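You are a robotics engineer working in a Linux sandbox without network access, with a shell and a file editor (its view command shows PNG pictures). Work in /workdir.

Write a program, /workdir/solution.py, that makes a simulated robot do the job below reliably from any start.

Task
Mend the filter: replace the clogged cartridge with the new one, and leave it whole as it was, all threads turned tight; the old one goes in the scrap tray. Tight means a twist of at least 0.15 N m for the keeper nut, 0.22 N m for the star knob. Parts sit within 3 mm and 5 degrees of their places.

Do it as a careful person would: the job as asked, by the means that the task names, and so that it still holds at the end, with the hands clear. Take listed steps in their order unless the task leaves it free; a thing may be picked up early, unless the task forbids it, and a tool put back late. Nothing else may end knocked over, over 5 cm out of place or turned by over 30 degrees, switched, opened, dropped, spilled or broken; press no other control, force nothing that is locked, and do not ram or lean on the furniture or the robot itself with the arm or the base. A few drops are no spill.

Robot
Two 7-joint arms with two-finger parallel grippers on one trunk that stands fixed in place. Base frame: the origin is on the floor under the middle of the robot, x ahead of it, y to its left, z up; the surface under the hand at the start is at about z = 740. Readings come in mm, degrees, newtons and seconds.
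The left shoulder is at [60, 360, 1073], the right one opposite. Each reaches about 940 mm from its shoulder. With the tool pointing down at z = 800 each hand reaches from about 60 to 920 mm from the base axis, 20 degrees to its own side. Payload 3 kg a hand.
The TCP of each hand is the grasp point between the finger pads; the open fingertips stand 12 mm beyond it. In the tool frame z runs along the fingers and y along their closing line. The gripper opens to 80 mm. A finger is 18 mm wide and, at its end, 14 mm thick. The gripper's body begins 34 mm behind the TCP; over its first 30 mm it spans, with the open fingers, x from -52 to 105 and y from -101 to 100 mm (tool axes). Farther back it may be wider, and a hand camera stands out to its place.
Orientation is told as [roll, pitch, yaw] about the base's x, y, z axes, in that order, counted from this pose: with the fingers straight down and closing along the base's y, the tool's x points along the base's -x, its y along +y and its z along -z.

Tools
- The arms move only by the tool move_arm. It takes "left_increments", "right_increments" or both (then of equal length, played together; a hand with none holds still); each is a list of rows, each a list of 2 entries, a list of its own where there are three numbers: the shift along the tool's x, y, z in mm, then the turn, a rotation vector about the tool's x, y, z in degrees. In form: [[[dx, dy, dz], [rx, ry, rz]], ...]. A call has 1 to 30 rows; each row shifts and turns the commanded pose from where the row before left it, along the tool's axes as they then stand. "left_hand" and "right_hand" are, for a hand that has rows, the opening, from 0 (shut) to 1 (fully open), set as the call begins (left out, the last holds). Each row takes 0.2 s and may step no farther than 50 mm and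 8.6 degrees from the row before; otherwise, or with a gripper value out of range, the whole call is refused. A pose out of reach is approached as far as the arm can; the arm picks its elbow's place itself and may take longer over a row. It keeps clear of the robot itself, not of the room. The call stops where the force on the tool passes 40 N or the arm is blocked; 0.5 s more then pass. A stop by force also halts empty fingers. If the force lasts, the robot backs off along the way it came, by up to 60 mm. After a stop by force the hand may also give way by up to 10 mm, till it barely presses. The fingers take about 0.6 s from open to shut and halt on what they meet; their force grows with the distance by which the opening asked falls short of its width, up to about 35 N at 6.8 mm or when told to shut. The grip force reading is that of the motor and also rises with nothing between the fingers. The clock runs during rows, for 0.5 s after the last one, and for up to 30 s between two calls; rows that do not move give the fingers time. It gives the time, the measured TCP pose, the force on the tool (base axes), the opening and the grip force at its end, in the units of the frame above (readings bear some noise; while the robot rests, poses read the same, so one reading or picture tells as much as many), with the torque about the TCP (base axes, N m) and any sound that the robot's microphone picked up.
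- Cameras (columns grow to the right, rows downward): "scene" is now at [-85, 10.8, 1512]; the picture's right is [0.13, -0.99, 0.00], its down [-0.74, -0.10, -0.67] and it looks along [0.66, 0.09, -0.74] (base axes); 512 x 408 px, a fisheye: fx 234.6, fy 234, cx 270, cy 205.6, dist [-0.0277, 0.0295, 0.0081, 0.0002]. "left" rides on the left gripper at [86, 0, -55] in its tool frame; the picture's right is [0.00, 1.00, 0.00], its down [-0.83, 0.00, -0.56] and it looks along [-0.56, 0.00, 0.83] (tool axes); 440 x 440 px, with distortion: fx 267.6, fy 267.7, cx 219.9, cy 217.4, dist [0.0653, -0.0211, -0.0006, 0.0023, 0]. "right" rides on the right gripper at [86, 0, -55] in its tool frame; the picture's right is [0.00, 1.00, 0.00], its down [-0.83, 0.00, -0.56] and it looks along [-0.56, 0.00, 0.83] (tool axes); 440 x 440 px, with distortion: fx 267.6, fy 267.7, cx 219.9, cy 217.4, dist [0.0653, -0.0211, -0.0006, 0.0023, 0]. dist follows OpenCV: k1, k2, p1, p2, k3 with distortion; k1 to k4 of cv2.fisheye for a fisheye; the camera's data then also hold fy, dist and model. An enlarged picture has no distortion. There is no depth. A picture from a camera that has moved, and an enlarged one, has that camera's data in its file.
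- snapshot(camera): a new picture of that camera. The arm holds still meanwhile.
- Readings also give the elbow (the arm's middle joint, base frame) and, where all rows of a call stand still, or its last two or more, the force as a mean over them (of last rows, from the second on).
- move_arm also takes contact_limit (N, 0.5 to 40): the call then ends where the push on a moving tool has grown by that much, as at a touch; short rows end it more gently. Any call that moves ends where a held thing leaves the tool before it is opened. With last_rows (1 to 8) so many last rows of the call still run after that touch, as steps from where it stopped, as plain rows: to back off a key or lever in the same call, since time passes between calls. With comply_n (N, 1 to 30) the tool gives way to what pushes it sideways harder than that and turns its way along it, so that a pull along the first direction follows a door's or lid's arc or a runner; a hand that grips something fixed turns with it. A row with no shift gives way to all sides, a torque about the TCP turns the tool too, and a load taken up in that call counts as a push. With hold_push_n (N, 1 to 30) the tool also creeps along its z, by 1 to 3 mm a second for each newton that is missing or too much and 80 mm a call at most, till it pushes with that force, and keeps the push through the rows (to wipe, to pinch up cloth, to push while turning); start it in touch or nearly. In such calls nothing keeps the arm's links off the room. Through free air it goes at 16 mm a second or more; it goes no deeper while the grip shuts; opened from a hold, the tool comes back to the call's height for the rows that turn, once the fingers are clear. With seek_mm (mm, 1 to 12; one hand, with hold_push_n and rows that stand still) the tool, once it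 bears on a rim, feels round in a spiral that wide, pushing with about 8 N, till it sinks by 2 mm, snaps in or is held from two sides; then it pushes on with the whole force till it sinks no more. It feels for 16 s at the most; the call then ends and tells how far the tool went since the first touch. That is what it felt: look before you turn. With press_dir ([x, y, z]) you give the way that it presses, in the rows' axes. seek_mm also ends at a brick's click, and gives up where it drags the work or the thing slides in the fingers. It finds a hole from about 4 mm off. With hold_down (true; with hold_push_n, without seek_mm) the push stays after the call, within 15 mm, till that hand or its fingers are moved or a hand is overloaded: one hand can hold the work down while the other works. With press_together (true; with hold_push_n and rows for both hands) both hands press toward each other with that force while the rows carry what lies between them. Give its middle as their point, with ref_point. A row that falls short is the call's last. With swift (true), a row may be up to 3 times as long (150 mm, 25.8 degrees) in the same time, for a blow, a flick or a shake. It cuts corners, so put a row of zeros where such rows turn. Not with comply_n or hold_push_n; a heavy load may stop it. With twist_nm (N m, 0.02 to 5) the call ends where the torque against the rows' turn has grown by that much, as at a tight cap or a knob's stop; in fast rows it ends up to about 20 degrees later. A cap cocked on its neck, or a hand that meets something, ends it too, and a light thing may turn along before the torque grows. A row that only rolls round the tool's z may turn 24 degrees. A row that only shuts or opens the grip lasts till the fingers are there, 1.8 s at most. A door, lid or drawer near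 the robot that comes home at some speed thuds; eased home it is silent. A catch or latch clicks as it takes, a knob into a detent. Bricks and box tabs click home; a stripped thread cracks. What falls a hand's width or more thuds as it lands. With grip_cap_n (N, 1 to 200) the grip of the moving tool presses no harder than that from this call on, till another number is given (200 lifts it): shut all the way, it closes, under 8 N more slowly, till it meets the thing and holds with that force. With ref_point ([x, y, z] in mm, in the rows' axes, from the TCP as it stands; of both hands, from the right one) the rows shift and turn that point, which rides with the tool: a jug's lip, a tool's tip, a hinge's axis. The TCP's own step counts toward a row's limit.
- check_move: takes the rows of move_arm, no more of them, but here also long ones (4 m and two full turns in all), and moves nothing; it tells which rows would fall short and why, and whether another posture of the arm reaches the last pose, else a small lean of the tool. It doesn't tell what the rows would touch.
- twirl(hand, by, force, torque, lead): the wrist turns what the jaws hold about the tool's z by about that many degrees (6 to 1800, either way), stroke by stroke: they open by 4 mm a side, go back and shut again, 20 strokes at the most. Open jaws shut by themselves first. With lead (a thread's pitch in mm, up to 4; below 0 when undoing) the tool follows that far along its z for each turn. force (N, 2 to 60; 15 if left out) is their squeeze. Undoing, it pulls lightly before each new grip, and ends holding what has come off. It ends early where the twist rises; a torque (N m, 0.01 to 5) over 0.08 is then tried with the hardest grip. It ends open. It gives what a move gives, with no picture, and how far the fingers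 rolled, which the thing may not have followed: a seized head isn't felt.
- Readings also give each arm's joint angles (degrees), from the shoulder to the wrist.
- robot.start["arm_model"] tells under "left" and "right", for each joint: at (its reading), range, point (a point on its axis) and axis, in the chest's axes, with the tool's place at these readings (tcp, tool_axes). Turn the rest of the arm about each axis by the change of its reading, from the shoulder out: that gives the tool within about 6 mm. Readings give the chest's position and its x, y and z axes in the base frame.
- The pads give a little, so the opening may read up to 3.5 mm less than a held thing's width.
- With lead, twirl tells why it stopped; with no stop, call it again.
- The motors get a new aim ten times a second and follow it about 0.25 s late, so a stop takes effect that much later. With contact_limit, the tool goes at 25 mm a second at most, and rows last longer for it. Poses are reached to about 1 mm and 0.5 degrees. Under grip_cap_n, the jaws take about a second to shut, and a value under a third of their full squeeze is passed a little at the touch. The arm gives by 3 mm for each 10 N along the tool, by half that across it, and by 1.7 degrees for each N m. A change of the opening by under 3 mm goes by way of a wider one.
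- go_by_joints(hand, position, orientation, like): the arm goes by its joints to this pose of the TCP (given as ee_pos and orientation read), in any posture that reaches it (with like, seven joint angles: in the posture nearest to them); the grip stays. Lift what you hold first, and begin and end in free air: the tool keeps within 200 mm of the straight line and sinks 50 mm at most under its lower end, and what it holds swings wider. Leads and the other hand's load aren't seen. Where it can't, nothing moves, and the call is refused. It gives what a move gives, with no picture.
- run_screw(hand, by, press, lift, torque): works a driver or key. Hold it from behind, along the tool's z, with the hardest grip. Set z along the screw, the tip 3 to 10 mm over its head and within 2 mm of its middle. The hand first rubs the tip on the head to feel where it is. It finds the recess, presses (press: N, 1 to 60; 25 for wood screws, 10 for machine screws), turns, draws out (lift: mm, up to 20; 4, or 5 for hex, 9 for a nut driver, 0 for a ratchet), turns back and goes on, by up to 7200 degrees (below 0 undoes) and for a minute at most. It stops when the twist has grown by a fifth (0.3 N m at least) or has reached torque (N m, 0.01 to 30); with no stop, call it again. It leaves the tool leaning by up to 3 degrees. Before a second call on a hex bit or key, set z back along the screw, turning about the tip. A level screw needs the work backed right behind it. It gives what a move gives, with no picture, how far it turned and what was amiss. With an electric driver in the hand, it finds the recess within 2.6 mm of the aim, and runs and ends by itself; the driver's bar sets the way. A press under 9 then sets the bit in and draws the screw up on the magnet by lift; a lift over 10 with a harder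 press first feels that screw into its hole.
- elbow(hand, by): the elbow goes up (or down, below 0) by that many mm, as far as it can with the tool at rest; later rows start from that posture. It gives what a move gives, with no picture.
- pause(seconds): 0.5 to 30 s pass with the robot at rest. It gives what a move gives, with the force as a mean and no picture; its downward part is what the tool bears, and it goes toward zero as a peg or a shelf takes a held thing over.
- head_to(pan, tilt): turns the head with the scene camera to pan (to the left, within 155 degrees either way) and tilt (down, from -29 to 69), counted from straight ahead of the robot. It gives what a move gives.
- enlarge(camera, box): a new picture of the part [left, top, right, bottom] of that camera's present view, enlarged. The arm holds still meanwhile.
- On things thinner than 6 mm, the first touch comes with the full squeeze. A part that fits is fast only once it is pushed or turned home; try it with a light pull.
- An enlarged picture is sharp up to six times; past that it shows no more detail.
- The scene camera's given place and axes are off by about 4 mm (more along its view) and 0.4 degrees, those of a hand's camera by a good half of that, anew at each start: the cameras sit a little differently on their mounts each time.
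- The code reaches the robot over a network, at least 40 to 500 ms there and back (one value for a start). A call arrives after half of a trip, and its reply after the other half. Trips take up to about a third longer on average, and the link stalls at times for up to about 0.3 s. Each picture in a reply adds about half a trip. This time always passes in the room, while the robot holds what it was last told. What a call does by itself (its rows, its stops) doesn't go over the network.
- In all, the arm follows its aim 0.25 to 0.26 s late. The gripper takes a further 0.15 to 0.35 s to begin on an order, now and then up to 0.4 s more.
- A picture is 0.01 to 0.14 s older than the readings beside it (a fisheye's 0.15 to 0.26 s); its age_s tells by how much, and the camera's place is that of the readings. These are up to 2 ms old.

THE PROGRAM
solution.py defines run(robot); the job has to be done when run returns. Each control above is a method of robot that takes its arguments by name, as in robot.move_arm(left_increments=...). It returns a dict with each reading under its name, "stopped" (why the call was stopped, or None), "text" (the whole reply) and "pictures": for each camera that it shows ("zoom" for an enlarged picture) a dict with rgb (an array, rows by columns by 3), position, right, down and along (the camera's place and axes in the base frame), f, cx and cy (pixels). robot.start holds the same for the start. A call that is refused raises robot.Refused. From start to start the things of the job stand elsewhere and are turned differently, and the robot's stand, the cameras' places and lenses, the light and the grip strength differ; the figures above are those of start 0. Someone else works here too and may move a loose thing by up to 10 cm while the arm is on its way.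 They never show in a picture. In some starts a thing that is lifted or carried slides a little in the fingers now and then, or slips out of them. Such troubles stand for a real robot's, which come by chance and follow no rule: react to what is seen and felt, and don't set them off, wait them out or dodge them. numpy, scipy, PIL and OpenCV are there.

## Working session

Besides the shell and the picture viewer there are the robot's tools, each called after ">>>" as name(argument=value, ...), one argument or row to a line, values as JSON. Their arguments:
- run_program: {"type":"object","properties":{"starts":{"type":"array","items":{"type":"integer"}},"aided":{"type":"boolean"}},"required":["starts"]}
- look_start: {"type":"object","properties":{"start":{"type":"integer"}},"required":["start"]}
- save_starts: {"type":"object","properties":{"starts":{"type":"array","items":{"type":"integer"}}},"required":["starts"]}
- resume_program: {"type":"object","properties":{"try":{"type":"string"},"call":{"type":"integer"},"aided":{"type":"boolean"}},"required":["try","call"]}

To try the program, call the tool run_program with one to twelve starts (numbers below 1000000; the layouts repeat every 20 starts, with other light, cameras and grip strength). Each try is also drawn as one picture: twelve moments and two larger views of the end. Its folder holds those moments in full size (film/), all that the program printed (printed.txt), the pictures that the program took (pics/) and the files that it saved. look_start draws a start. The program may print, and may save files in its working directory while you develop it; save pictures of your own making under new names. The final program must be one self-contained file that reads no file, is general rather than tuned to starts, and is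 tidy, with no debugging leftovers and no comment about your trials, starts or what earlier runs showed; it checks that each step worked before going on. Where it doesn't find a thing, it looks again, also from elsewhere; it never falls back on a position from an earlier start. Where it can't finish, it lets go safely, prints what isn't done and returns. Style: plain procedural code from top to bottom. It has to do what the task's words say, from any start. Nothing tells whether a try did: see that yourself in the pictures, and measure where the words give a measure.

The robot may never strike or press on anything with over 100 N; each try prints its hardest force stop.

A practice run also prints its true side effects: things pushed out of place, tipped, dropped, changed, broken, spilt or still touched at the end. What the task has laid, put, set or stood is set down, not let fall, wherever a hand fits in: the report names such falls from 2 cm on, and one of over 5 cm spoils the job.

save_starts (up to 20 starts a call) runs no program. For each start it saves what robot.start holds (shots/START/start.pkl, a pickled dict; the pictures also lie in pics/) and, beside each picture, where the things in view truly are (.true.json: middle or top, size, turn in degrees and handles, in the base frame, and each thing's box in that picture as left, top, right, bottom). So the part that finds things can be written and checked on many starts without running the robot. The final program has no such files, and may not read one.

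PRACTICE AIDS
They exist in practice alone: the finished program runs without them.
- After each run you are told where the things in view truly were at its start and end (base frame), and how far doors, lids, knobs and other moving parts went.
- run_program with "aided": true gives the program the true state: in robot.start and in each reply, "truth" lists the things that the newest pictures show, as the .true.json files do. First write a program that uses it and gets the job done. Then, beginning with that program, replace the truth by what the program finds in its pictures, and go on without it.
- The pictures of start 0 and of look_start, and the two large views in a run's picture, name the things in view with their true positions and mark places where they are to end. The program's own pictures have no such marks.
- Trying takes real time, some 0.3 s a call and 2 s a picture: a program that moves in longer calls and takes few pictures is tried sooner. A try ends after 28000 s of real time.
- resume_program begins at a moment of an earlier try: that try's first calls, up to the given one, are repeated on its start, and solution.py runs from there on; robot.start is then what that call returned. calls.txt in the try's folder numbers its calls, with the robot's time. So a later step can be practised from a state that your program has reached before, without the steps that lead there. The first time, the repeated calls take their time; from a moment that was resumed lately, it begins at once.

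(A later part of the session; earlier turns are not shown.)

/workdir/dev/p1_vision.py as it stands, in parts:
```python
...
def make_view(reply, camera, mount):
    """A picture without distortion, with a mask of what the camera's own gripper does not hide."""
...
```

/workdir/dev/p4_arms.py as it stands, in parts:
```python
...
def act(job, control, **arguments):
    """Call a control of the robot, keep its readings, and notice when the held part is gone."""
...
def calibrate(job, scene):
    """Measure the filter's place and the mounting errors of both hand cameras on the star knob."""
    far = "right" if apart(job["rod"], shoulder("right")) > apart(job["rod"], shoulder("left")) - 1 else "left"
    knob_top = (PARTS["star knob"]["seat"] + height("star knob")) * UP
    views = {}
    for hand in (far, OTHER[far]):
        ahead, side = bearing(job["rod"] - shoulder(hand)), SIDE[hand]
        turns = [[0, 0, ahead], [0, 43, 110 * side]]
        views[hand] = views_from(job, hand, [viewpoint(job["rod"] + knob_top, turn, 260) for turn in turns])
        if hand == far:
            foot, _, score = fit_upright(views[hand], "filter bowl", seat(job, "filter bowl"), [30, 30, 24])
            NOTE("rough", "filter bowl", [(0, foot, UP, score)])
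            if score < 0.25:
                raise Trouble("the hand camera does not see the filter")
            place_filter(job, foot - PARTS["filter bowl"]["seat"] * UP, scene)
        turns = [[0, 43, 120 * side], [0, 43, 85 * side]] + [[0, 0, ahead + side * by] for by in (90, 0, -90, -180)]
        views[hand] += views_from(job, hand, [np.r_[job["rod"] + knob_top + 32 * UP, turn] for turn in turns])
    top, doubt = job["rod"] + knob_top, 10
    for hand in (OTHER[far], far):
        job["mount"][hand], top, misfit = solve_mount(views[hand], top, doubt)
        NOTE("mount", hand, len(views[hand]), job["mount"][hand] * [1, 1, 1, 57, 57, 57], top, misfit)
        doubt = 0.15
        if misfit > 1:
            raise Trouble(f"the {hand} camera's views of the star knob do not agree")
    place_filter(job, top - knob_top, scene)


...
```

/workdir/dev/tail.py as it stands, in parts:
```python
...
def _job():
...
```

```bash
    for cost, yaw in any_yaws(hand, spot, now[5] + np.arange(0, 360, 20)):
        if abs(pitch) < 80:
            outward = np.sin(np.radians(pitch)) * heading(yaw) @ unit(spot - shoulder(hand))
            choices = [(abs(yaw - now[5]) / 60 + 2 * max(outward, 0) + less, pitch - less * np.sign(pitch))
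                       for less in ((0, 5, 10) if abs(pitch) > 30 else (0,))]
        else:
            axis = held_pose(job, np.r_[now[:5], yaw])[1]
            choices = [(-4 * axis @ heading(110 * SIDE[hand]), now[4])]
        options += [dict(cost=cost / 2 + more, hand=hand, aim=resting_aim(job, spot, lean, yaw), spot=spot,
                         opening=held["span"] + 20) for more, lean in choices]
    return options


def free_spots(job, name):
    """Spots on the table with room for the part, those before the filter on its hand's side first."""
    room = CELL * distance_transform_edt((height_map(job) == 0) & (depth_in_tray(job, GRID) < 0))
    inland = CELL * distance_transform_edt(np.pad(job["top"], 1))[1:-1, 1:-1]
    good = (room > radius(name) + 40 + 0.6 * height(name)) & (inland > 110) & (apart(GRID, job["rod"]) > 150)
    for spot in job["taken"]:
        good &= apart(GRID, spot) > 90
    spots = GRID[::5, ::5][good[::5, ::5]] + job["table"] * UP
    aside = 0 if name == "new cartridge" else 130 * SIDE[job["worker"][name]]
    return spots[np.argsort(apart(spots, job["rod"] + [-160, aside, 0]))]


def set_down(job, option):
    """From over the option's aim, lower the held part till it rests, let go and see where it is."""
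    name, hand, pitch = job["held"]["name"], option["hand"], upright_pitch(job)
    look_in_hand(job)
    swing = upright_pitch(job) - pitch if abs(pitch) < 80 else 0
    aim = resting_aim(job, option["spot"], np.clip(option["aim"][4] + swing, -45, 70), option["aim"][5])
    settle(job, hand, raised(aim, HOVER), 3)
    follow(job, hand, raised(aim, -10), FEEL_SPEED, contact_limit=3)
    if hand_pose(job, hand)[2] > aim[2] + 7:
        job["taken"].append(option["spot"])
        follow(job, hand, raised(aim, HOVER + 20), SLOW_SPEED)
        raise Trouble(f"the {name} met something on its way down")
    foot, axis = held_pose(job)
    job["where"][name] = foot, UP if tilt_of(axis) < 30 else axis
    let_go(job, hand, option["opening"])
    follow(job, hand, raised(hand_pose(job, hand), 50), SLOW_SPEED)
    if not look_again(job, name, look(job, hand)):
        raise Trouble(f"the {name} does not show where it was set down")


def park(job):
    """Set the held part down on the table where its own hand can take it up again."""
    name = job["held"]["name"]
    spots = (spot for spot in free_spots(job, name) if len(ranked(job, working_grasps(job, name, spot), least_room=3)) > 2)
    for spot in itertools.islice(spots, 0, 60, 6):
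        option = take_up(job, ranked(job, placings(job, spot), least_room=2), lambda option: HOVER)
        if option:
            return set_down(job, option)
    raise Trouble(f"there is no place to set the {name} down")


def shift(job, name):
    """Take a loose part with whichever hand gets at it, and set it down in the open."""
    if not pick_up(job, name, working=False):
        raise Trouble(f"neither hand can get at the {name}")
    park(job)


def fetch(job, name):
    """Get a loose part into its own hand, held as the rod needs it."""
    for _ in range(4):
        if pick_up(job, name, working=True):
            return
        shift(job, name)
    raise Trouble(f"the {name} could not be stood up")


# ---------------------------------------------------------------- work on the rod

def rod_aim(job, name, level, yaw):
    """The hand's pose for the part with its foot at that level on the rod."""
    return np.r_[at_height(job["rod"], level + PARTS[name]["hold"]), 0, PARTS[name]["pitch"], yaw]


def rod_yaw(job, name):
    """The best yaw at which the part's hand reaches along the whole rod."""
    hand, levels = job["worker"][name], (seat(job, name)[2], job["table"] + ROD_TOP + 20)
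    grasps = sorted(working_grasps(job, name, job["rod"]), key=lambda grasp: grasp["cost"])
    for spare, grasp in itertools.product((25, 0), grasps):
        if all(in_reach(hand, rod_aim(job, name, level, grasp["aim"][5]), spare) for level in levels):
            return grasp["aim"][5]
    raise Trouble(f"the filter is too far away for the {hand} hand")


def reach_round(job, name):
    """Bring the open fingers round a part on the rod."""
    hand, level = job["worker"][name], job["where"][name][0][2]
    aim = rod_aim(job, name, level if level > seat(job, name)[2] + 3 else seat(job, name)[2], rod_yaw(job, name))
    before = aim + np.r_[BACK_OFF * heading(aim[5]) * (aim[4] > 55), 0, 0, 0]
    go(job, hand, raised(before, 32), width(name) + 22)
    settle(job, hand, raised(before, 32), 1.5)
    if follow(job, hand, np.array([before, aim]), FEEL_SPEED, contact_limit=6):
        raise Trouble(f"the hand met something on its way to the {name}")
    settle(job, hand, aim)
    return aim


def slide(job, level, to_rest):
    """Move the held part along the rod till its foot is at the level, easing it past what it catches on."""
    hand, yaw = job["held"]["hand"], hand_pose(job, job["held"]["hand"])[5]
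    way = -1 if to_rest else 1
    nudges = [np.zeros(3)] * 2 + [r * heading(a) for r in (1.2, 2.4) for a in (0, 180, 90, 270, 45, 225, 135, 315)]

    def aim_at(z):
        return resting_aim(job, at_height(job["rod"], z) + nudge, upright_pitch(job), yaw)

    for count, nudge in enumerate(nudges):
        if count:
            back = held_pose(job)[0][2] - 3 * way
            follow(job, hand, aim_at(back), FEEL_SPEED)
            settle(job, hand, aim_at(back))
        start, end = held_pose(job)[0][2], level - 5 * to_rest
        for z in np.linspace(start, end, int(abs(end - start) / 45) + 2)[1:]:
            if follow(job, hand, aim_at(z), FEEL_SPEED, contact_limit=6 if to_rest else 12):
                break
        NOTE("slide", count, held_pose(job)[0] - at_height(job["rod"], level))
        if way * (level - held_pose(job)[0][2]) < 2.5:
            return
        if count == 0 and to_rest:
            look_in_hand(job)
    raise Trouble(f"the {job['held']['name']} is caught on the rod")


def stroke_ends(job, hand, aim):
    """The lowest and the highest yaw between which the hand can turn a part on the rod."""
    if aim[4] == 0:
        return bearing(aim[:3] - shoulder(hand)) - 30 * SIDE[hand] + np.array([-100, 100])
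    ends = []
    for way, far in ((SIDE[hand], 135 * SIDE[hand]), (-SIDE[hand], 45 * SIDE[hand])):
        for yaw in np.append(np.arange(far, aim[5], -5 * way), aim[5]):
            beyond = np.r_[aim[:5], yaw + 5 * way]
            if in_reach(hand, beyond) and passable(job, hand, np.linspace(aim, beyond, 8)):
                break
        ends.append(yaw)
    return np.sort(ends)


def stroke(job, hand, name, opening, degrees, rate, before=0.0, after=0.0, **limits):
    """Set the fingers, then turn about the rod by rate a row, rising by before and by after."""
    up = UP @ tool_axes([0, PARTS[name]["pitch"], 0]).round(9)
    rows = [STILL] * (1 if opening else 2) + [[(before * up).tolist(), [0, 0, 0]]]
    rows += [[[0, 0, 0], (share * degrees * up).tolist()] for share in eased(abs(degrees) / rate)]
    job["yaw"][hand] = hand_pose(job, hand)[5] + degrees / 2
    stopped = play(job, hand, rows + [[(after * up).tolist(), [0, 0, 0]]], opening, **limits)
    if not opening and reading(job, hand, "opening") < width(name) - 6:
        job["last seen"][name] = job["where"].pop(name)[0]
        raise Trouble(f"the fingers lost the {name}")
    return stopped


def unscrew(job, name, aim):
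    """Undo the part stroke by stroke, till it follows a light pull."""
    part, hand = PARTS[name], job["worker"][name]
    low, high = stroke_ends(job, hand, aim)
    rate, lead = 7.5 if part["pitch"] else 20, part["lead"] * (high - low) / 360
    top = seat(job, name)[2] + part["thread"] + part["hold"]
    aim[5] = low
    for _ in range(int(2 * part["thread"] / lead)):
        settle(job, hand, aim, 1)
        start = hand_pose(job, hand)[2]
        stroke(job, hand, name, 0, high - low, rate, after=lead + 3)
        pulled = hand_pose(job, hand)
        NOTE("undo", name, pulled[2] - start - lead)
        if pulled[2] > start + lead + 1.3:
            follow(job, hand, raised(pulled, 4), FEEL_SPEED)
            if hand_pose(job, hand)[2] > pulled[2] + 2.5:
                job["where"][name] = at_height(job["rod"], hand_pose(job, hand)[2] - part["hold"]), UP
                return
        stroke(job, hand, name, width(name) + 14, low - high, rate, before=-3)
        aim[2] = min(aim[2] + lead, top)
    raise Trouble(f"the {name} does not come off its thread")


def feel_tight(job, hand, name, span, wanted):
    """Shut the fingers and turn on in small steps; gives the twist that three readings have reached."""
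    up, twists = UP @ tool_axes([0, PARTS[name]["pitch"], 0]), [0.0] * 3
    play(job, hand, [STILL, STILL], 0)
    for _ in range(int(min(span, 66) / 3)):
        play(job, hand, [[[0, 0, 0], (-1.5 * up).tolist()]] * 2)
        twists.append(abs(reading(job, hand, "wrist_torque")[2]))
        for _ in range(3):
            act(job, "pause", seconds=0.5)
            twists.append(abs(reading(job, hand, "wrist_torque")[2]))
        NOTE("tight", name, np.array(twists[-4:]))
        if sorted(twists)[-3] >= wanted:
            break
    return sorted(twists)[-3]


def screw_on(job, name, aim):
    """Run the part down its thread stroke by stroke and turn it tight, with a margin."""
    part, hand = PARTS[name], job["worker"][name]
    low, high = stroke_ends(job, hand, aim)
    lead, opening = part["lead"] * (high - low) / 360, width(name) + 14
    bottom, margin = seat(job, name)[2] + part["hold"], 0.16
    aim[5] = high
    for _ in range(int(2 * part["thread"] / lead)):
        settle(job, hand, aim, 1)
        if stroke(job, hand, name, 0, low - high, 6 if part["pitch"] else 9, before=-lead - 1, twist_nm=0.15):
            play(job, hand, [STILL], opening)
            settle(job, hand, aim)
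            twist = feel_tight(job, hand, name, high - low, part["tight"] + margin)
            play(job, hand, [STILL], opening)
            if twist >= part["tight"] + margin:
                print(f"The {name} is tight: {twist:.2f} N m.")
                return
            if twist > part["tight"]:
                margin = max(margin - 0.05, 0.06)
        else:
            stroke(job, hand, name, opening, high - low, 7.5 if part["pitch"] else 20, before=1)
        aim[2] = max(aim[2] - lead, bottom)
    raise Trouble(f"the {name} does not get tight")


def pull_off(job, name):
    """Take a part off the rod and keep it in the hand."""
    aim = reach_round(job, name)
    if "lead" in PARTS[name]:
        unscrew(job, name, aim)
    close_on(job, job["worker"][name], name, width(name))
    slide(job, job["table"] + ROD_TOP + 14, to_rest=False)


def slip_on(job, name):
    """Bring the held part over the rod, lower it as far as it goes without turning, and let go."""
    part, hand, yaw = PARTS[name], job["worker"][name], rod_yaw(job, name)
    over = job["rod"] + (ROD_TOP + 14) * UP
    go(job, hand, resting_aim(job, over - [85, 0, 0], upright_pitch(job), yaw))
    look_in_hand(job)
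    aim = resting_aim(job, over, upright_pitch(job), yaw)
    off = aim - rod_aim(job, name, over[2], yaw)
    NOTE("hold", name, off)
    if apart(off, [0, 0]) > 5 or off[2] < -2.5 or abs(off[4]) > 3:
        raise Trouble(f"the {name} has shifted in the fingers")
    go(job, hand, aim)
    settle(job, hand, raised(aim, -9), 0.4)
    slide(job, seat(job, name)[2] + part.get("thread", 0), to_rest=True)
    job["where"][name] = at_height(job["rod"], held_pose(job)[0][2]), UP
    let_go(job, hand, width(name) + 20)


# ---------------------------------------------------------------- the steps of the job

def take_off(job, name):
    locate(job, name)
    if is_on_rod(job, name):
        pull_off(job, name)
        park(job)
    for _ in range(3):
        foot, axis = job["where"][name]
        if tilt_of(axis) < 1 and apart(foot, job["rod"]) > 100 + radius(name) and depth_in_tray(job, foot) < -50:
            return
        shift(job, name)


def scrap(job, name):
    locate(job, name)
    if is_on_rod(job, name):
        pull_off(job, name)
    else:
        fetch(job, name)
    hand = job["held"]["hand"]
    for _ in range(3):
        look_for_tray(job)
        centre, yaw = job["tray"][0], job["tray"][1] + 90 * SIDE[hand]
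        # Near the wall on the hand's side, the box under the palm stays outside the tray.
        spot = centre + 17 * heading(yaw) + TRAY_FLOOR * UP
        aim = resting_aim(job, spot, upright_pitch(job), yaw)
        go(job, hand, raised(aim, HOVER))
        if not look_for_tray(job):
            break
    set_down(job, dict(hand=hand, aim=aim, spot=spot, opening=width(name) + 16))
    view = look_at(job, centre, 280, [hand])
    job["tray"] = (view and spot_tray(job, view)) or job["tray"]
    if depth_in_tray(job, job["where"][name][0]) < radius(name) - 5:
        raise Trouble(f"the {name} is not in the tray")


def put_on(job, name):
    locate(job, name)
    fresh = not is_on_rod(job, name)
    if fresh:
        fetch(job, name)
        slip_on(job, name)
    if "lead" in PARTS[name]:
        level = job["where"][name][0][2]
        screw_on(job, name, rod_aim(job, name, level, rod_yaw(job, name)) if fresh else reach_round(job, name))
    job["last seen"][name] = job["rod"]
    if not look_on_rod(job, name):
        raise Trouble(f"the {name} does not show on the rod")
    if job["where"][name][0][2] > seat(job, name)[2] + 3:
        pull_off(job, name)
        raise Trouble(f"the {name} did not go home")


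def free_hand(job):
    """After a step that failed: set down what is held, or leave it on the rod, and open the fingers."""
    hand = job["busy"]
    if job["held"]:
        name, foot = job["held"]["name"], held_pose(job)[0]
        if apart(foot, job["rod"]) > 8 or foot[2] > job["table"] + ROD_TOP - 5:
            return park(job)
        job["last seen"][name] = job["rod"]
    if hand:
        let_go(job, hand, max(reading(job, hand, "opening") + 12, 46))
        act(job, "pause", seconds=2)


def carry_out(job, step, name):
    """Do a step, beginning it anew from how things then are whenever something goes wrong."""
    for attempt in range(ATTEMPTS):
        try:
            if attempt:
                free_hand(job)
            return step(job, name)
        except (Slipped, Trouble) as why:
            print(f"Setback: {why}.")
    raise Trouble(f"{ATTEMPTS} attempts with the {name} have failed")


def withdraw(job):
    """Leave nothing in the fingers and take the hand away."""
    for _ in range(3):
        try:
            if job["held"] or (job["busy"] and reading(job, job["busy"], "finger_force") > 5):
                free_hand(job)
            if job["busy"]:
                retire(job, job["busy"])
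            return
        except (Slipped, Trouble, job["robot"].Refused) as why:
            print(f"While letting go: {why}.")


def run(robot):
    job = {"robot": robot, "readings": dict(robot.start), "held": None, "busy": None, "where": {}, "last seen": {},
           "taken": [], "table": ROUGH_TABLE_HEIGHT, "bare": apart(GRID, [600, 0]) < 250,
           "yaw": {hand: 0.0 for hand in SIDE}, "mount": {camera: np.zeros(6) for camera in ("scene", *SIDE)}}
    upper_parts = ["star knob", "sealing collar", "filter bowl", "keeper nut", "carbon block"]
    steps = [(take_off, name) for name in upper_parts] + [(scrap, "clogged cartridge")]
    steps += [(put_on, name) for name in ["new cartridge"] + upper_parts[::-1]]
    try:
        calibrate(job, survey(job))
        share_work(job)
        locate(job, "new cartridge")
        while steps:
            NOTE("step", steps[0][0].__name__, steps[0][1])
            carry_out(job, *steps[0])
            steps.pop(0)
        print("The filter is whole and tight, with the new cartridge; the clogged one is in the tray.")
    except (Trouble, robot.Refused) as why:
        left = ", ".join(f"{step.__name__.replace('_', ' ')} the {name}" for step, name in steps)
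        print(f"Stopped: {why}. Not done: {left}.")
    withdraw(job)
E
python3 - <<'E'
s=open('/workdir/dev/p0_head.py').read()
s=s.replace("ROUGH_TABLE_HEIGHT = 740.0\n","""SHOULDER = np.array([60.0, 360.0, 1073.0])
ARM_SPAN, WRIST_BACK, WRIST_ASIDE = 702.0, 207.0, 88.0
ROUGH_TABLE_HEIGHT = 740.0
TRAVEL_SPEED, CARRY_SPEED, SLOW_SPEED, FEEL_SPEED = 200, 140, 50, 22
HOVER, BACK_OFF = 45.0, 20.0
ATTEMPTS = 6
""")
s=s.replace("a hand's turn is [roll, pitch, yaw] with an unwrapped yaw.","a hand's pose is [x, y, z, roll, pitch, yaw], the yaw unwrapped.")
open('/workdir/dev/p0_head.py','w').write(s)
s=open('/workdir/dev/p1_vision.py').read()
s=s.replace('''

# ---------------------------------------------------------------- pictures''','''

def hull_points(name, foot, axis):
    return drum_points((radius(name), 0, height(name)), foot, axis)


# ---------------------------------------------------------------- pictures''')
open('/workdir/dev/p1_vision.py','w').write(s)
s=open('/workdir/dev/p2_scene.py').read().replace("middle, size, yaw","centre, size, yaw").replace("at_height(middle,","at_height(centre,").replace("yaw, middle = max","yaw, centre = max").replace("GRID - middle","GRID - centre")
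open('/workdir/dev/p2_scene.py','w').write(s)
s=open('/workdir/dev/p5_job.py').read().replace("def shift(","def move_aside(").replace("shift(job, name)","move_aside(job, name)")
open('/workdir/dev/p5_job.py','w').write(s)
E
cat > dev/tail.py <<'E'


# ---- development harness
import pickle, sys, traceback, time as _time
np.set_printoptions(precision=2, suppress=True, linewidth=250)
DEV = dict(n=0, truth={}, t=0, job=None)
def LOG(*a):
    with open('log.txt', 'a') as f: print(*a, file=f)
def _job():
    f = sys._getframe()
    while f and 'job' not in f.f_locals: f = f.f_back
    return f.f_locals['job'] if f else None
def _state(job):
    return {k: v for k, v in job.items() if k not in ('robot', 'readings', 'bare', 'top', 'fixed')}
def NOTE(kind, *a):
    if kind in ('loose', 'rod', 'hand', 'rough'):
        n = a[0]; t = DEV['truth'].get(n); out = []
        for s, f, ax, e in a[1]:
            c = f + ax * height(n) / 2
            out.append('%.2f/%.2f %s t%.0f' % (s, e, np.round(c - (t['centre'] if t else 0), 1), tilt_of(ax)))
        LOG('#', DEV['n'], kind, n, ' | '.join(out), 'TRUE', t and (t['centre'], t['tilt']))
    else:
        LOG('#', DEV['n'], kind, *a, *(['t', DEV['t']] if kind == 'step' else []))
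    if kind == 'step':
        job = _job(); pickle.dump({k: v for k, v in job.items() if k not in ('robot', 'readings')}, open('job%04d.pkl' % DEV['n'], 'wb'))
_print = print
def print(*a, **k):
    _print(*a, **k)
    if not k: LOG('#', DEV['n'], 'PRINT', *a)
class Proxy:
    def __init__(s, r): s.r = r; s.start = r.start; s.Refused = r.Refused
    def __getattr__(s, name):
        def call(**k):
            DEV['n'] += 1
            r = getattr(s.r, name)(**k)
            who = '<'.join(f.name for f in traceback.extract_stack()[-2:-8:-1] if f.name not in ('act', 'play', 'follow', 'run', 'carry_out', 'real_run'))
            h = 'left' if 'left_increments' in k else 'right' if 'right_increments' in k else None
            DEV['t'] = r.get('time_s', DEV['t'])
            if name == 'check_move':
                if 'short' in r['text']: LOG('#', DEV['n'], 'check', who, r['text'][:170])
            elif name == 'snapshot':
                t = r.get('truth') or []; t = t['things'] if isinstance(t, dict) else t
                DEV['truth'] = {x['name']: x for x in t}
                pickle.dump((k['camera'], r, _state(_job()), who), open('snap%04d.pkl' % DEV['n'], 'wb'))
            elif h:
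                LOG(DEV['n'], r['time_s'], who, h[0], r[h + '_ee_pos'], r[h + '_orientation'], 'F', r[h + '_ft_force'], 'Tz', r[h + '_wrist_torque'][2], 'op', r[h + '_opening'], 'J', [int(x) for x in r[h + '_joint angles']], 'STOP ' + r['stopped'][:90] if r['stopped'] else '')
            e = [l for l in r['text'].split('\n') if not l.startswith(('left_', 'right_', 'stopped in', 'chest', 'head', 'time', 'right joints', 'left joints', 'every row', 'truth'))]
            if e and name not in ('snapshot', 'check_move'): LOG('#', DEV['n'], 'TEXT', str(e)[:200])
            return r
        return call
real_run = run
def run(robot):
    real_run(Proxy(robot)); LOG('# end t', DEV['t'], 'cpu', round(_time.process_time()))
E
cat > dev/build.py <<'E'
import glob,sys,re
s=''.join(open(f).read() for f in sorted(glob.glob('/workdir/dev/p[0-9]_*.py')))
if len(sys.argv)>1:
    s+=open('/workdir/dev/tail.py').read()+''.join(open(f).read() for f in sys.argv[2:])
else:
    s=''.join(l for l in s.splitlines(True) if not l.strip().startswith('NOTE('))
open('/workdir/solution.py','w').write(s); compile(s,'s','exec'); print(len(s.splitlines()),'lines')
E
python3 dev/build.py dev; python3 -m pyflakes solution.py 2>&1 | head
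```

```text
1377 lines
python3.13: No module named pyflakes
```

>>> run_program(
  starts=[0,11],
  aided=true,
)

```text
start 0: the program crashed; ended at 8 s after 5 calls; force stops 0; side effects: none; picture: runs/013_start0/film.png
truly, at the start (base frame, mm): new cartridge middle [655.0, 234.0, 765.0], turned 123.0 degrees; carbon block middle [685.0, 0.0, 838.0], turned -90.0 degrees; filter bowl middle [685.0, 0.0, 833.0], turned -90.0 degrees; sealing collar middle [685.0, 0.0, 901.0], turned -90.0 degrees; star knob middle [685.0, 0.0, 914.0], turned -90.0 degrees; clogged cartridge middle [685.0, 0.0, 795.0], turned -90.0 degrees; scrap top [700.0, -270.0, 744.0], turned -90.0 degrees; scrap tray middle [700.0, -270.0, 752.0], turned -90.0 degrees
truly, at the end (base frame, mm): new cartridge middle [655.0, 234.0, 765.0], turned 123.0 degrees; carbon block middle [685.0, 0.0, 838.0], turned -90.0 degrees; filter bowl middle [685.0, 0.0, 833.0], turned -90.0 degrees; sealing collar middle [685.0, 0.0, 901.0], turned -90.0 degrees; star knob middle [685.0, 0.0, 914.0], turned -90.0 degrees; clogged cartridge middle [685.0, 0.0, 795.0], turned -90.0 degrees; scrap top [700.0, -270.0, 744.0], turned -90.0 degrees
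Traceback (most recent call last):
  File "solution.py", line 1377, in run
    real_run(Proxy(robot)); LOG('# end t', DEV['t'], 'cpu', round(_time.process_time()))
    ~~~~~~~~^^^^^^^^^^^^^^
  File "solution.py", line 1313, in run
    calibrate(job, survey(job))
    ~~~~~~~~~^^^^^^^^^^^^^^^^^^
  File "solution.py", line 830, in calibrate
    views[hand] = views_from(job, hand, [viewpoint(job["rod"] + knob_top, turn, 260) for turn in turns])
                  ~~~~~~~~~~^^^^^^^^^^^^^^^^^^^^^^^^^^^^^^^^^^^^^^^^^^^^^^^^^^^^^^^^^^^^^^^^^^^^^^^^^^^^
  File "solution.py", line 817, in views_from
    if in_reach(hand, aim, 5) and travel(job, hand, aim):
                                  ~~~~~~^^^^^^^^^^^^^^^^
  File "solution.py", line 609, in travel
    legs = route(job, hand, aim)
  File "solution.py", line 589, in route
    heights = job["table"] + np.maximum(widened(height_map(job), 20), 15)
                                                ~~~~~~~~~~^^^^^
  File "solution.py", line 409, in height_map
    heights = np.maximum(job["fixed"], TRAY_RIM * ((depth > -2) & (depth < 6))).astype(np.float32)
                         ~~~^^^^^^^^^
KeyError: 'fixed'

start 11: the program crashed; ended at 8 s after 5 calls; force stops 0; side effects: none; picture: runs/013_start11/film.png
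truly, at the start (base frame, mm): new cartridge middle [592.0, 263.0, 765.0], turned -52.0 degrees; carbon block middle [735.0, 100.0, 838.0], turned -90.0 degrees; filter bowl middle [735.0, 100.0, 833.0], turned -90.0 degrees; sealing collar middle [735.0, 100.0, 901.0], turned -90.0 degrees; star knob middle [735.0, 100.0, 914.0], turned -90.0 degrees; clogged cartridge middle [735.0, 100.0, 795.0], turned -90.0 degrees; scrap top [750.0, -170.0, 744.0], turned -90.0 degrees; scrap tray middle [750.0, -170.0, 752.0], turned -90.0 degrees
truly, at the end (base frame, mm): new cartridge middle [592.0, 263.0, 765.0], turned -52.0 degrees; carbon block middle [735.0, 100.0, 838.0], turned -90.0 degrees; filter bowl middle [735.0, 100.0, 833.0], turned -90.0 degrees; sealing collar middle [735.0, 100.0, 901.0], turned -90.0 degrees; star knob middle [735.0, 100.0, 914.0], turned -90.0 degrees; clogged cartridge middle [735.0, 100.0, 795.0], turned -90.0 degrees; scrap top [750.0, -170.0, 744.0], turned -90.0 degrees
Traceback (most recent call last):
  File "solution.py", line 1377, in run
    real_run(Proxy(robot)); LOG('# end t', DEV['t'], 'cpu', round(_time.process_time()))
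    ~~~~~~~~^^^^^^^^^^^^^^
  File "solution.py", line 1313, in run
    calibrate(job, survey(job))
    ~~~~~~~~~^^^^^^^^^^^^^^^^^^
  File "solution.py", line 830, in calibrate
    views[hand] = views_from(job, hand, [viewpoint(job["rod"] + knob_top, turn, 260) for turn in turns])
                  ~~~~~~~~~~^^^^^^^^^^^^^^^^^^^^^^^^^^^^^^^^^^^^^^^^^^^^^^^^^^^^^^^^^^^^^^^^^^^^^^^^^^^^
  File "solution.py", line 817, in views_from
    if in_reach(hand, aim, 5) and travel(job, hand, aim):
                                  ~~~~~~^^^^^^^^^^^^^^^^
  File "solution.py", line 609, in travel
    legs = route(job, hand, aim)
  File "solution.py", line 589, in route
    heights = job["table"] + np.maximum(widened(height_map(job), 20), 15)
                                                ~~~~~~~~~~^^^^^
  File "solution.py", line 409, in height_map
    heights = np.maximum(job["fixed"], TRAY_RIM * ((depth > -2) & (depth < 6))).astype(np.float32)
                         ~~~^^^^^^^^^
KeyError: 'fixed'
```

```bash
cd /workdir; sed -i 's/^    views = {}$/    views = {}\n    place_filter(job, job["rod"], scene)/' dev/p4_arms.py
python3 - <<'E'
s=open('/workdir/dev/tail.py').read()
s=s.replace("    real_run(Proxy(robot)); LOG(","    try: real_run(Proxy(robot))\n    except Exception: LOG('# CRASH', traceback.format_exc()); _print('CRASH', traceback.format_exc()[-500:])\n    LOG(")
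open('/workdir/dev/tail.py','w').write(s)
E
python3 dev/build.py dev
```

```text
1380 lines
```

>>> run_program(
  starts=[0],
  aided=true,
)

```text
start 0: the program ran to its end; ended at 12 s after 8 calls; force stops 0; side effects: none; picture: runs/014_start0/film.png
truly, at the start (base frame, mm): new cartridge middle [655.0, 234.0, 765.0], turned 123.0 degrees; carbon block middle [685.0, 0.0, 838.0], turned -90.0 degrees; filter bowl middle [685.0, 0.0, 833.0], turned -90.0 degrees; sealing collar middle [685.0, 0.0, 901.0], turned -90.0 degrees; star knob middle [685.0, 0.0, 914.0], turned -90.0 degrees; clogged cartridge middle [685.0, 0.0, 795.0], turned -90.0 degrees; scrap top [700.0, -270.0, 744.0], turned -90.0 degrees; scrap tray middle [700.0, -270.0, 752.0], turned -90.0 degrees
truly, at the end (base frame, mm): new cartridge middle [655.0, 234.0, 765.0], turned 123.0 degrees; carbon block middle [685.0, 0.0, 838.0], turned -90.0 degrees; filter bowl middle [685.0, 0.0, 833.0], turned -90.0 degrees; sealing collar middle [685.0, 0.0, 901.0], turned -90.0 degrees; star knob middle [685.0, 0.0, 914.0], turned -90.0 degrees; clogged cartridge middle [685.0, 0.0, 795.0], turned -90.0 degrees; scrap top [700.0, -270.0, 744.0], turned -90.0 degrees; scrap tray middle [700.0, -270.0, 752.0], turned -90.0 degrees
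CRASH ^^^^^^^^^^^^^^^^^^^^^^^^^^^^^^^^^^^^^^^^^^
  File "solution.py", line 818, in views_from
    views.append(look(job, hand))
                 ~~~~^^^^^^^^^^^
  File "solution.py", line 676, in look
    return make_view(act(job, "snapshot", camera=camera), camera, job["mount"][camera])
  File "solution.py", line 160, in make_view
    tcp, tool = np.array(reply[camera + "_ee_pos"]), tool_axes(reply[camera + "_orientation"])
                         ~~~~~^^^^^^^^^^^^^^^^^^^^
KeyError: 'right_ee_pos'
```

```bash
cd /workdir; grep '^#' runs/014_start0/log.txt | grep -v "undo\|tight " | cut -c1-210 | head -90
```

```text
# CRASH Traceback (most recent call last):
# end t 12.1 cpu 1
```

```bash
cd /workdir; python3 - <<'E'
s=open('/workdir/dev/p4_arms.py').read()
s=s.replace('''    return make_view(act(job, "snapshot", camera=camera), camera, job["mount"][camera])''','''    act(job, "snapshot", camera=camera)
    return make_view(job["readings"], camera, job["mount"][camera])''')
open('/workdir/dev/p4_arms.py','w').write(s)
s=open('/workdir/dev/tail.py').read()
s=s.replace("pickle.dump((k['camera'], r,","pickle.dump((k['camera'], dict(_job()['readings'], **r),")
open('/workdir/dev/tail.py','w').write(s)
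E
python3 dev/build.py dev
```

```text
1381 lines
```

>>> run_program(
  starts=[0],
  aided=true,
)

```text
start 0: the program ran to its end; ended at 894 s after 504 calls; force stops 0; side effects: none; picture: runs/015_start0/film.png
truly, at the start (base frame, mm): new cartridge middle [655.0, 234.0, 765.0], turned 123.0 degrees; carbon block middle [685.0, 0.0, 838.0], turned -90.0 degrees; filter bowl middle [685.0, 0.0, 833.0], turned -90.0 degrees; sealing collar middle [685.0, 0.0, 901.0], turned -90.0 degrees; star knob middle [685.0, 0.0, 914.0], turned -90.0 degrees; clogged cartridge middle [685.0, 0.0, 795.0], turned -90.0 degrees; scrap top [700.0, -270.0, 744.0], turned -90.0 degrees; scrap tray middle [700.0, -270.0, 752.0], turned -90.0 degrees
truly, at the end (base frame, mm): new cartridge middle [655.0, 234.0, 765.0], turned 123.0 degrees; carbon block middle [481.0, -220.0, 758.0], turned -89.0 degrees; filter bowl middle [417.0, 283.0, 803.0], turned -90.0 degrees; sealing collar middle [519.0, 61.0, 744.0], turned -110.0 degrees; keeper nut middle [521.0, -121.0, 747.0], turned -8.0 degrees; star knob middle [521.0, 141.0, 748.0], turned -48.0 degrees; clogged cartridge middle [621.0, -180.0, 765.0], turned -126.0 degrees; scrap top [718.0, -274.0, 744.0], turned -93.0 degrees
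Setback: the right arm has no way to [ 246. -338.  834.].
Setback: the right arm has no way to [ 246. -338.  832.].
Setback: the right arm has no way to [ 246. -339.  833.].
Setback: the hand could not get round the clogged cartridge.
Setback: the hand could not get round the clogged cartridge.
Setback: the right arm has no way to [ 247. -338.  832.].
Stopped: 6 attempts with the clogged cartridge have failed. Not done: scrap the clogged cartridge, put on the new cartridge, put on the carbon block, put on the keeper nut, put on the filter bowl, put on the sealing collar, put on the star knob.
```

```bash
cd /workdir; grep '^#' runs/015_start0/log.txt | grep -v "undo\|tight " | cut -c1-210 | head -90
```

```text
# 11 rough filter bowl 0.00/0.55 [1.7 2.1 0.1] t0 TRUE ([685.0, 0.0, 833.0], 0)
# 56 mount left 8 [-2.19 -0.56 -4.5  -0.28  0.09 -0.18] [684.69  -1.09 922.4 ] 0.24005088000475805
# 56 mount right 8 [-1.12  0.27 -3.54 -0.18  0.09  0.09] [684.76   0.13 922.31] 0.2531468385138407
# 59 loose new cartridge 0.68/0.68 [-0.7 -0.3  0.3] t0 | 0.48/0.48 [ 0.2 -0.5  1.3] t90 TRUE ([655.0, 234.0, 765.0], 0)
# 59 loose new cartridge -0.11/0.23 [-293.6 -196.4    0.3] t0 | -0.05/0.27 [-261.1 -196.8    1.3] t90 TRUE ([655.0, 234.0, 765.0], 0)
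# 59 loose new cartridge -0.07/0.18 [-293.    93.7    0.3] t0 | -0.04/0.18 [-267.3   81.2    1.3] t90 TRUE ([655.0, 234.0, 765.0], 0)
# 59 loose new cartridge -0.08/0.17 [-244.6  296.2    0.3] t0 | -0.04/0.19 [-274.   343.4    1.3] t90 TRUE ([655.0, 234.0, 765.0], 0)
# 62 loose new cartridge 0.71/0.71 [-0.9 -0.5  0.3] t0 | 0.39/0.39 [-9.4  8.6  1.3] t90 TRUE ([655.0, 234.0, 765.0], 0)
# 62 step take_off star knob t 81.3
# 97 slide 0 [0.08 0.77 0.09]
# 101 hand star knob 0.00/0.00 [-0.2  0.3  1. ] t0 | 0.00/0.70 [ 0.7  0.3 -0.2] t0 | 0.00/0.56 [ 0.2  0.7 -0.1] t1 TRUE ([519.0, 139.0, 793.0], 0)
# 105 loose star knob 0.69/0.69 [-0.8 -1.1  0.3] t0 | 0.39/0.39 [-7.3 -5.8  8.8] t90 TRUE ([521.0, 141.0, 748.0], 0)
# 105 step take_off sealing collar t 212.4
# 112 slide 0 [ 0.5   0.31 -1.  ]
# 116 hand sealing collar 0.00/0.00 [-0.2  0.7 -0.4] t0 | 0.00/0.65 [ 1.2 -1.9 -1.2] t0 | 0.00/0.54 [ 3.6 -3.9 -3.6] t3 TRUE ([519.0, 59.0, 791.0], 0)
# 120 loose sealing collar 0.80/0.80 [ 0.1 -0.8  0.8] t0 | 0.47/0.47 [-4.8  4.8  9.2] t90 TRUE ([519.0, 61.0, 744.0], 0)
# 120 step take_off filter bowl t 236.3
# 128 slide 0 [-0.03 -1.19 -0.2 ]
# 132 hand filter bowl 0.00/0.00 [-1.2  0.7  0.1] t0 | 0.00/0.51 [ 2.3 -2.  -1.2] t0 | 0.00/0.47 [ 6.  -3.4 -2.4] t3 TRUE ([421.0, 279.0, 848.0], 0)
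# 137 loose filter bowl 0.53/0.53 [ 0.9 -1.6  0.8] t0 | 0.23/0.31 [103.1 -57.3 -25.2] t90 TRUE ([417.0, 283.0, 803.0], 0)
# 137 step take_off keeper nut t 269.3
# 207 slide 0 [0.96 0.12 0.19]
# 211 hand keeper nut 0.00/0.00 [ 0.5 -0.2 -0.8] t0 | 0.00/0.52 [-0.2  1.2  3.7] t0 | 0.00/0.53 [-0.5  0.9  4.9] t3 TRUE ([517.0, -120.0, 793.0], 0)
# 216 loose keeper nut 0.77/0.77 [-0.3 -0.2  0.3] t0 | 0.09/0.41 [-3.  19.3  8.8] t90 TRUE ([521.0, -121.0, 747.0], 0)
# 216 step take_off carbon block t 560.4
# 227 slide 0 [-0.15  0.38 -0.3 ]
# 231 hand carbon block 0.00/0.00 [ 0.3 -0.1 -0.3] t0 | 0.00/0.65 [0.4 0.  0.1] t0 | 0.00/0.70 [ 0.  -3.2 -1.1] t14 TRUE ([480.0, -220.0, 803.0], 0)
# 235 loose carbon block 0.82/0.82 [-0.1  0.3  0.3] t0 | 0.35/0.35 [-3.9  6.   8.3] t90 TRUE ([481.0, -220.0, 758.0], 0)
# 235 step scrap clogged cartridge t 592.7
# 246 slide 0 [ 0.98 -0.61 -0.1 ]
# 247 tray (array([ 698.  , -268.  ,  740.31]), 0.0)
# 250 tray (array([ 666.9 , -255.24,  740.31]), -41.63353729248047)
# 251 tray (array([ 666.  , -254.  ,  740.31]), -45.0)
# 254 tray (array([ 257.93, -325.7 ,  740.31]), -43.2642936706543)
# 255 tray None
# 256 check passable<travel<go<scrap right hand would fall short: row 15, 16 (row 15: the arm would meet the robot's body; short by 37.0 mm and 0.0 degrees; no clear posture reaches the last pose from here; 
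# 256 PRINT Setback: the right arm has no way to [ 246. -338.  834.].
# 260 hand clogged cartridge 0.00/0.00 [ 0.3 -0.2 -1.3] t0 | 0.00/0.80 [0.7 0.2 0.7] t0 | 0.00/0.80 [0.7 0.3 0.8] t0 TRUE ([619.0, -180.0, 811.0], 0)
# 264 loose clogged cartridge 0.73/0.73 [0.5 0.8 0.3] t0 | 0.35/0.35 [0.  1.  1.3] t90 TRUE ([620.0, -180.0, 765.0], 0)
# 268 loose clogged cartridge 0.78/0.78 [-0.2  1.   0.3] t0 | 0.37/0.37 [-0.3  0.6  1.3] t90 TRUE ([620.0, -180.0, 765.0], 0)
# 272 loose clogged cartridge 0.66/0.66 [0.4 0.7 0.3] t0 | 0.47/0.47 [ 1.  -0.   1.3] t90 TRUE ([620.0, -180.0, 765.0], 0)
# 272 loose clogged cartridge -0.15/0.31 [  66.8 -118.3    0.3] t0 | 0.20/0.44 [  55.  -130.     1.3] t90 TRUE ([620.0, -180.0, 765.0], 0)
# 272 loose clogged cartridge 0.09/0.28 [ 106.  -134.3    0.3] t0 | 0.27/0.44 [ 103.5 -130.1    1.3] t90 TRUE ([620.0, -180.0, 765.0], 0)
# 272 loose clogged cartridge -0.21/0.21 [101.9 -69.8   0.3] t0 | -0.02/0.36 [ 97.1 -64.2   1.3] t90 TRUE ([620.0, -180.0, 765.0], 0)
# 275 loose clogged cartridge 0.62/0.62 [0.  1.3 0.3] t0 | 0.42/0.42 [ 2.7 -4.1  1.3] t90 TRUE ([620.0, -180.0, 765.0], 0)
# 279 loose clogged cartridge 0.73/0.73 [0.5 0.6 0.3] t0 | 0.39/0.39 [4.3 3.7 1.3] t90 TRUE ([620.0, -180.0, 765.0], 0)
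# 283 tray None
# 284 check passable<travel<go<scrap right hand would fall short: row 15, 16 (row 15: the arm would meet the robot's body; short by 37.0 mm and 0.0 degrees; no clear posture reaches the last pose from here; 
# 284 PRINT Setback: the right arm has no way to [ 246. -338.  832.].
# 288 hand clogged cartridge 0.00/0.00 [0.8 0.1 0. ] t0 | 0.00/0.82 [ 0.9 -0.1  1.4] t0 | 0.00/0.80 [0.9 0.2 1.1] t0 TRUE ([619.0, -180.0, 810.0], 0)
# 292 loose clogged cartridge 0.72/0.72 [0.5 0.  0.3] t0 | 0.35/0.35 [0.9 5.9 1.3] t90 TRUE ([620.0, -179.0, 765.0], 0)
# 296 loose clogged cartridge 0.78/0.78 [0.3 0.2 0.3] t0 | 0.38/0.38 [0.6 0.1 1.3] t90 TRUE ([620.0, -179.0, 765.0], 0)
# 300 loose clogged cartridge 0.70/0.70 [0.5 0.2 0.3] t0 | 0.51/0.51 [-0.  -0.5  1.3] t90 TRUE ([620.0, -179.0, 765.0], 0)
# 300 loose clogged cartridge -0.24/0.32 [  64.4 -119.3    0.3] t0 | 0.23/0.44 [  15.2 -112.1    1.3] t90 TRUE ([620.0, -179.0, 765.0], 0)
# 300 loose clogged cartridge 0.14/0.27 [  97.2 -146.3    0.3] t0 | 0.27/0.43 [ 101.7 -131.     1.3] t90 TRUE ([620.0, -179.0, 765.0], 0)
# 300 loose clogged cartridge -0.12/0.24 [102.3 -72.8   0.3] t0 | 0.04/0.30 [113.3 -16.5   1.3] t90 TRUE ([620.0, -179.0, 765.0], 0)
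# 303 loose clogged cartridge 0.62/0.62 [0.3 0.9 0.3] t0 | 0.45/0.45 [ 0.9 -4.6  1.3] t90 TRUE ([620.0, -179.0, 765.0], 0)
# 307 loose clogged cartridge 0.77/0.77 [0.4 0.2 0.3] t0 | 0.38/0.38 [-0.1  1.5  1.3] t90 TRUE ([620.0, -179.0, 765.0], 0)
# 311 loose clogged cartridge 0.70/0.70 [ 0.2 -0.   0.3] t0 | 0.47/0.47 [ 0.7 -0.2  1.3] t90 TRUE ([620.0, -179.0, 765.0], 0)
# 311 loose clogged cartridge -0.21/0.32 [  65.4 -120.3    0.3] t0 | 0.22/0.43 [  15.5 -112.1    1.3] t90 TRUE ([620.0, -179.0, 765.0], 0)
# 311 loose clogged cartridge 0.14/0.27 [  98.1 -147.     0.3] t0 | 0.27/0.43 [ 103.1 -146.4    1.3] t90 TRUE ([620.0, -179.0, 765.0], 0)
# 311 loose clogged cartridge -0.15/0.21 [102.6 -74.3   0.3] t0 | -0.05/0.34 [ 97.2 -66.    1.3] t90 TRUE ([620.0, -179.0, 765.0], 0)
# 314 loose clogged cartridge 0.65/0.65 [0.2 1.4 0.3] t0 | 0.47/0.47 [ 1.  -3.9  1.3] t90 TRUE ([620.0, -179.0, 765.0], 0)
# 318 loose clogged cartridge 0.73/0.73 [ 0.6 -0.   0.3] t0 | 0.35/0.35 [0.5 5.1 1.3] t90 TRUE ([620.0, -179.0, 765.0], 0)
# 323 tray None
# 324 check passable<travel<go<scrap right hand would fall short: row 14, 15, 16 (row 14: the arm would meet the robot's body; short by 4.0 mm and 0.0 degrees; no clear posture reaches the last pose from her
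# 324 PRINT Setback: the right arm has no way to [ 246. -339.  833.].
# 328 hand clogged cartridge 0.00/0.00 [0.2 0.2 0.5] t0 | 0.00/0.84 [ 0.  -0.   1.6] t0 | 0.00/0.84 [-0.2 -0.2  1.7] t1 TRUE ([619.0, -179.0, 809.0], 1)
# 332 loose clogged cartridge 0.74/0.74 [0.2 0.3 0.3] t0 | 0.37/0.37 [-1.   5.3  1.3] t90 TRUE ([620.0, -181.0, 765.0], 0)
# 336 loose clogged cartridge 0.77/0.77 [-0.2  0.4  0.3] t0 | 0.36/0.36 [-0.2 -0.1  1.3] t90 TRUE ([620.0, -181.0, 765.0], 0)
# 340 loose clogged cartridge 0.70/0.70 [-0.3 -0.1  0.3] t0 | 0.49/0.49 [-0.8 -0.7  1.3] t90 TRUE ([620.0, -181.0, 765.0], 0)
# 340 loose clogged cartridge -0.20/0.32 [  66.8 -119.     0.3] t0 | 0.23/0.44 [  15.6 -111.9    1.3] t90 TRUE ([620.0, -181.0, 765.0], 0)
# 340 loose clogged cartridge 0.14/0.26 [  98.2 -144.6    0.3] t0 | 0.29/0.44 [ 103.3 -144.7    1.3] t90 TRUE ([620.0, -181.0, 765.0], 0)
# 340 loose clogged cartridge 0.23/0.29 [ 13.8 -29.4   0.3] t0 | 0.47/0.47 [ 3.7 -8.2  1.3] t90 TRUE ([620.0, -181.0, 765.0], 0)
# 343 loose clogged cartridge 0.60/0.60 [-0.6  0.7  0.3] t0 | 0.43/0.43 [ 0.3 -4.2  1.3] t90 TRUE ([620.0, -181.0, 765.0], 0)
# 347 loose clogged cartridge 0.81/0.81 [-0.3  0.4  0.3] t0 | 0.40/0.40 [-0.6 -0.5  1.3] t90 TRUE ([620.0, -181.0, 765.0], 0)
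# 351 loose clogged cartridge 0.64/0.64 [-0.2 -0.1  0.3] t0 | 0.45/0.45 [ 0.2 -0.   1.3] t90 TRUE ([620.0, -181.0, 765.0], 0)
# 351 loose clogged cartridge -0.24/0.32 [  65.3 -117.8    0.3] t0 | 0.23/0.44 [  16.5 -110.1    1.3] t90 TRUE ([620.0, -181.0, 765.0], 0)
# 351 loose clogged cartridge 0.01/0.26 [ 103.3 -134.     0.3] t0 | 0.25/0.41 [ 103.6 -144.3    1.3] t90 TRUE ([620.0, -181.0, 765.0], 0)
# 351 loose clogged cartridge 0.19/0.27 [ 12.4 -29.4   0.3] t0 | 0.19/0.47 [ 15.9 -64.3   1.3] t90 TRUE ([620.0, -181.0, 765.0], 0)
# 354 loose clogged cartridge 0.62/0.62 [-0.4  0.3  0.3] t0 | 0.44/0.44 [ 0.4 -5.9  1.3] t90 TRUE ([620.0, -181.0, 765.0], 0)
# 358 loose clogged cartridge 0.79/0.79 [-0.3  0.4  0.3] t0 | 0.37/0.37 [-1.8  2.8  1.3] t90 TRUE ([620.0, -181.0, 765.0], 0)
# 362 loose clogged cartridge 0.69/0.69 [-0.3 -0.2  0.3] t0 | 0.48/0.48 [-0.4 -0.6  1.3] t90 TRUE ([620.0, -181.0, 765.0], 0)
# 362 loose clogged cartridge -0.22/0.33 [  65.6 -118.7    0.3] t0 | 0.23/0.45 [  16.7 -110.5    1.3] t90 TRUE ([620.0, -181.0, 765.0], 0)
# 362 loose clogged cartridge 0.13/0.26 [  99.4 -145.5    0.3] t0 | 0.26/0.41 [ 104.3 -145.2    1.3] t90 TRUE ([620.0, -181.0, 765.0], 0)
# 362 loose clogged cartridge 0.21/0.28 [ 12.6 -28.7   0.3] t0 | 0.48/0.48 [ 2.2 -7.   1.3] t90 TRUE ([620.0, -181.0, 765.0], 0)
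# 365 loose clogged cartridge 0.63/0.63 [-0.6  0.8  0.3] t0 | 0.45/0.45 [ 0.3 -4.4  1.3] t90 TRUE ([620.0, -181.0, 765.0], 0)
# 369 loose clogged cartridge 0.75/0.75 [-0.5  0.4  0.3] t0 | 0.38/0.38 [-1.   1.5  1.3] t90 TRUE ([620.0, -181.0, 765.0], 0)
# 373 loose clogged cartridge 0.69/0.69 [-0.1 -0.3  0.3] t0 | 0.48/0.48 [-0.7 -1.   1.3] t90 TRUE ([620.0, -181.0, 765.0], 0)
# 373 loose clogged cartridge -0.14/0.32 [  68.8 -118.9    0.3] t0 | 0.24/0.45 [  17.2 -111.3    1.3] t90 TRUE ([620.0, -181.0, 765.0], 0)
```

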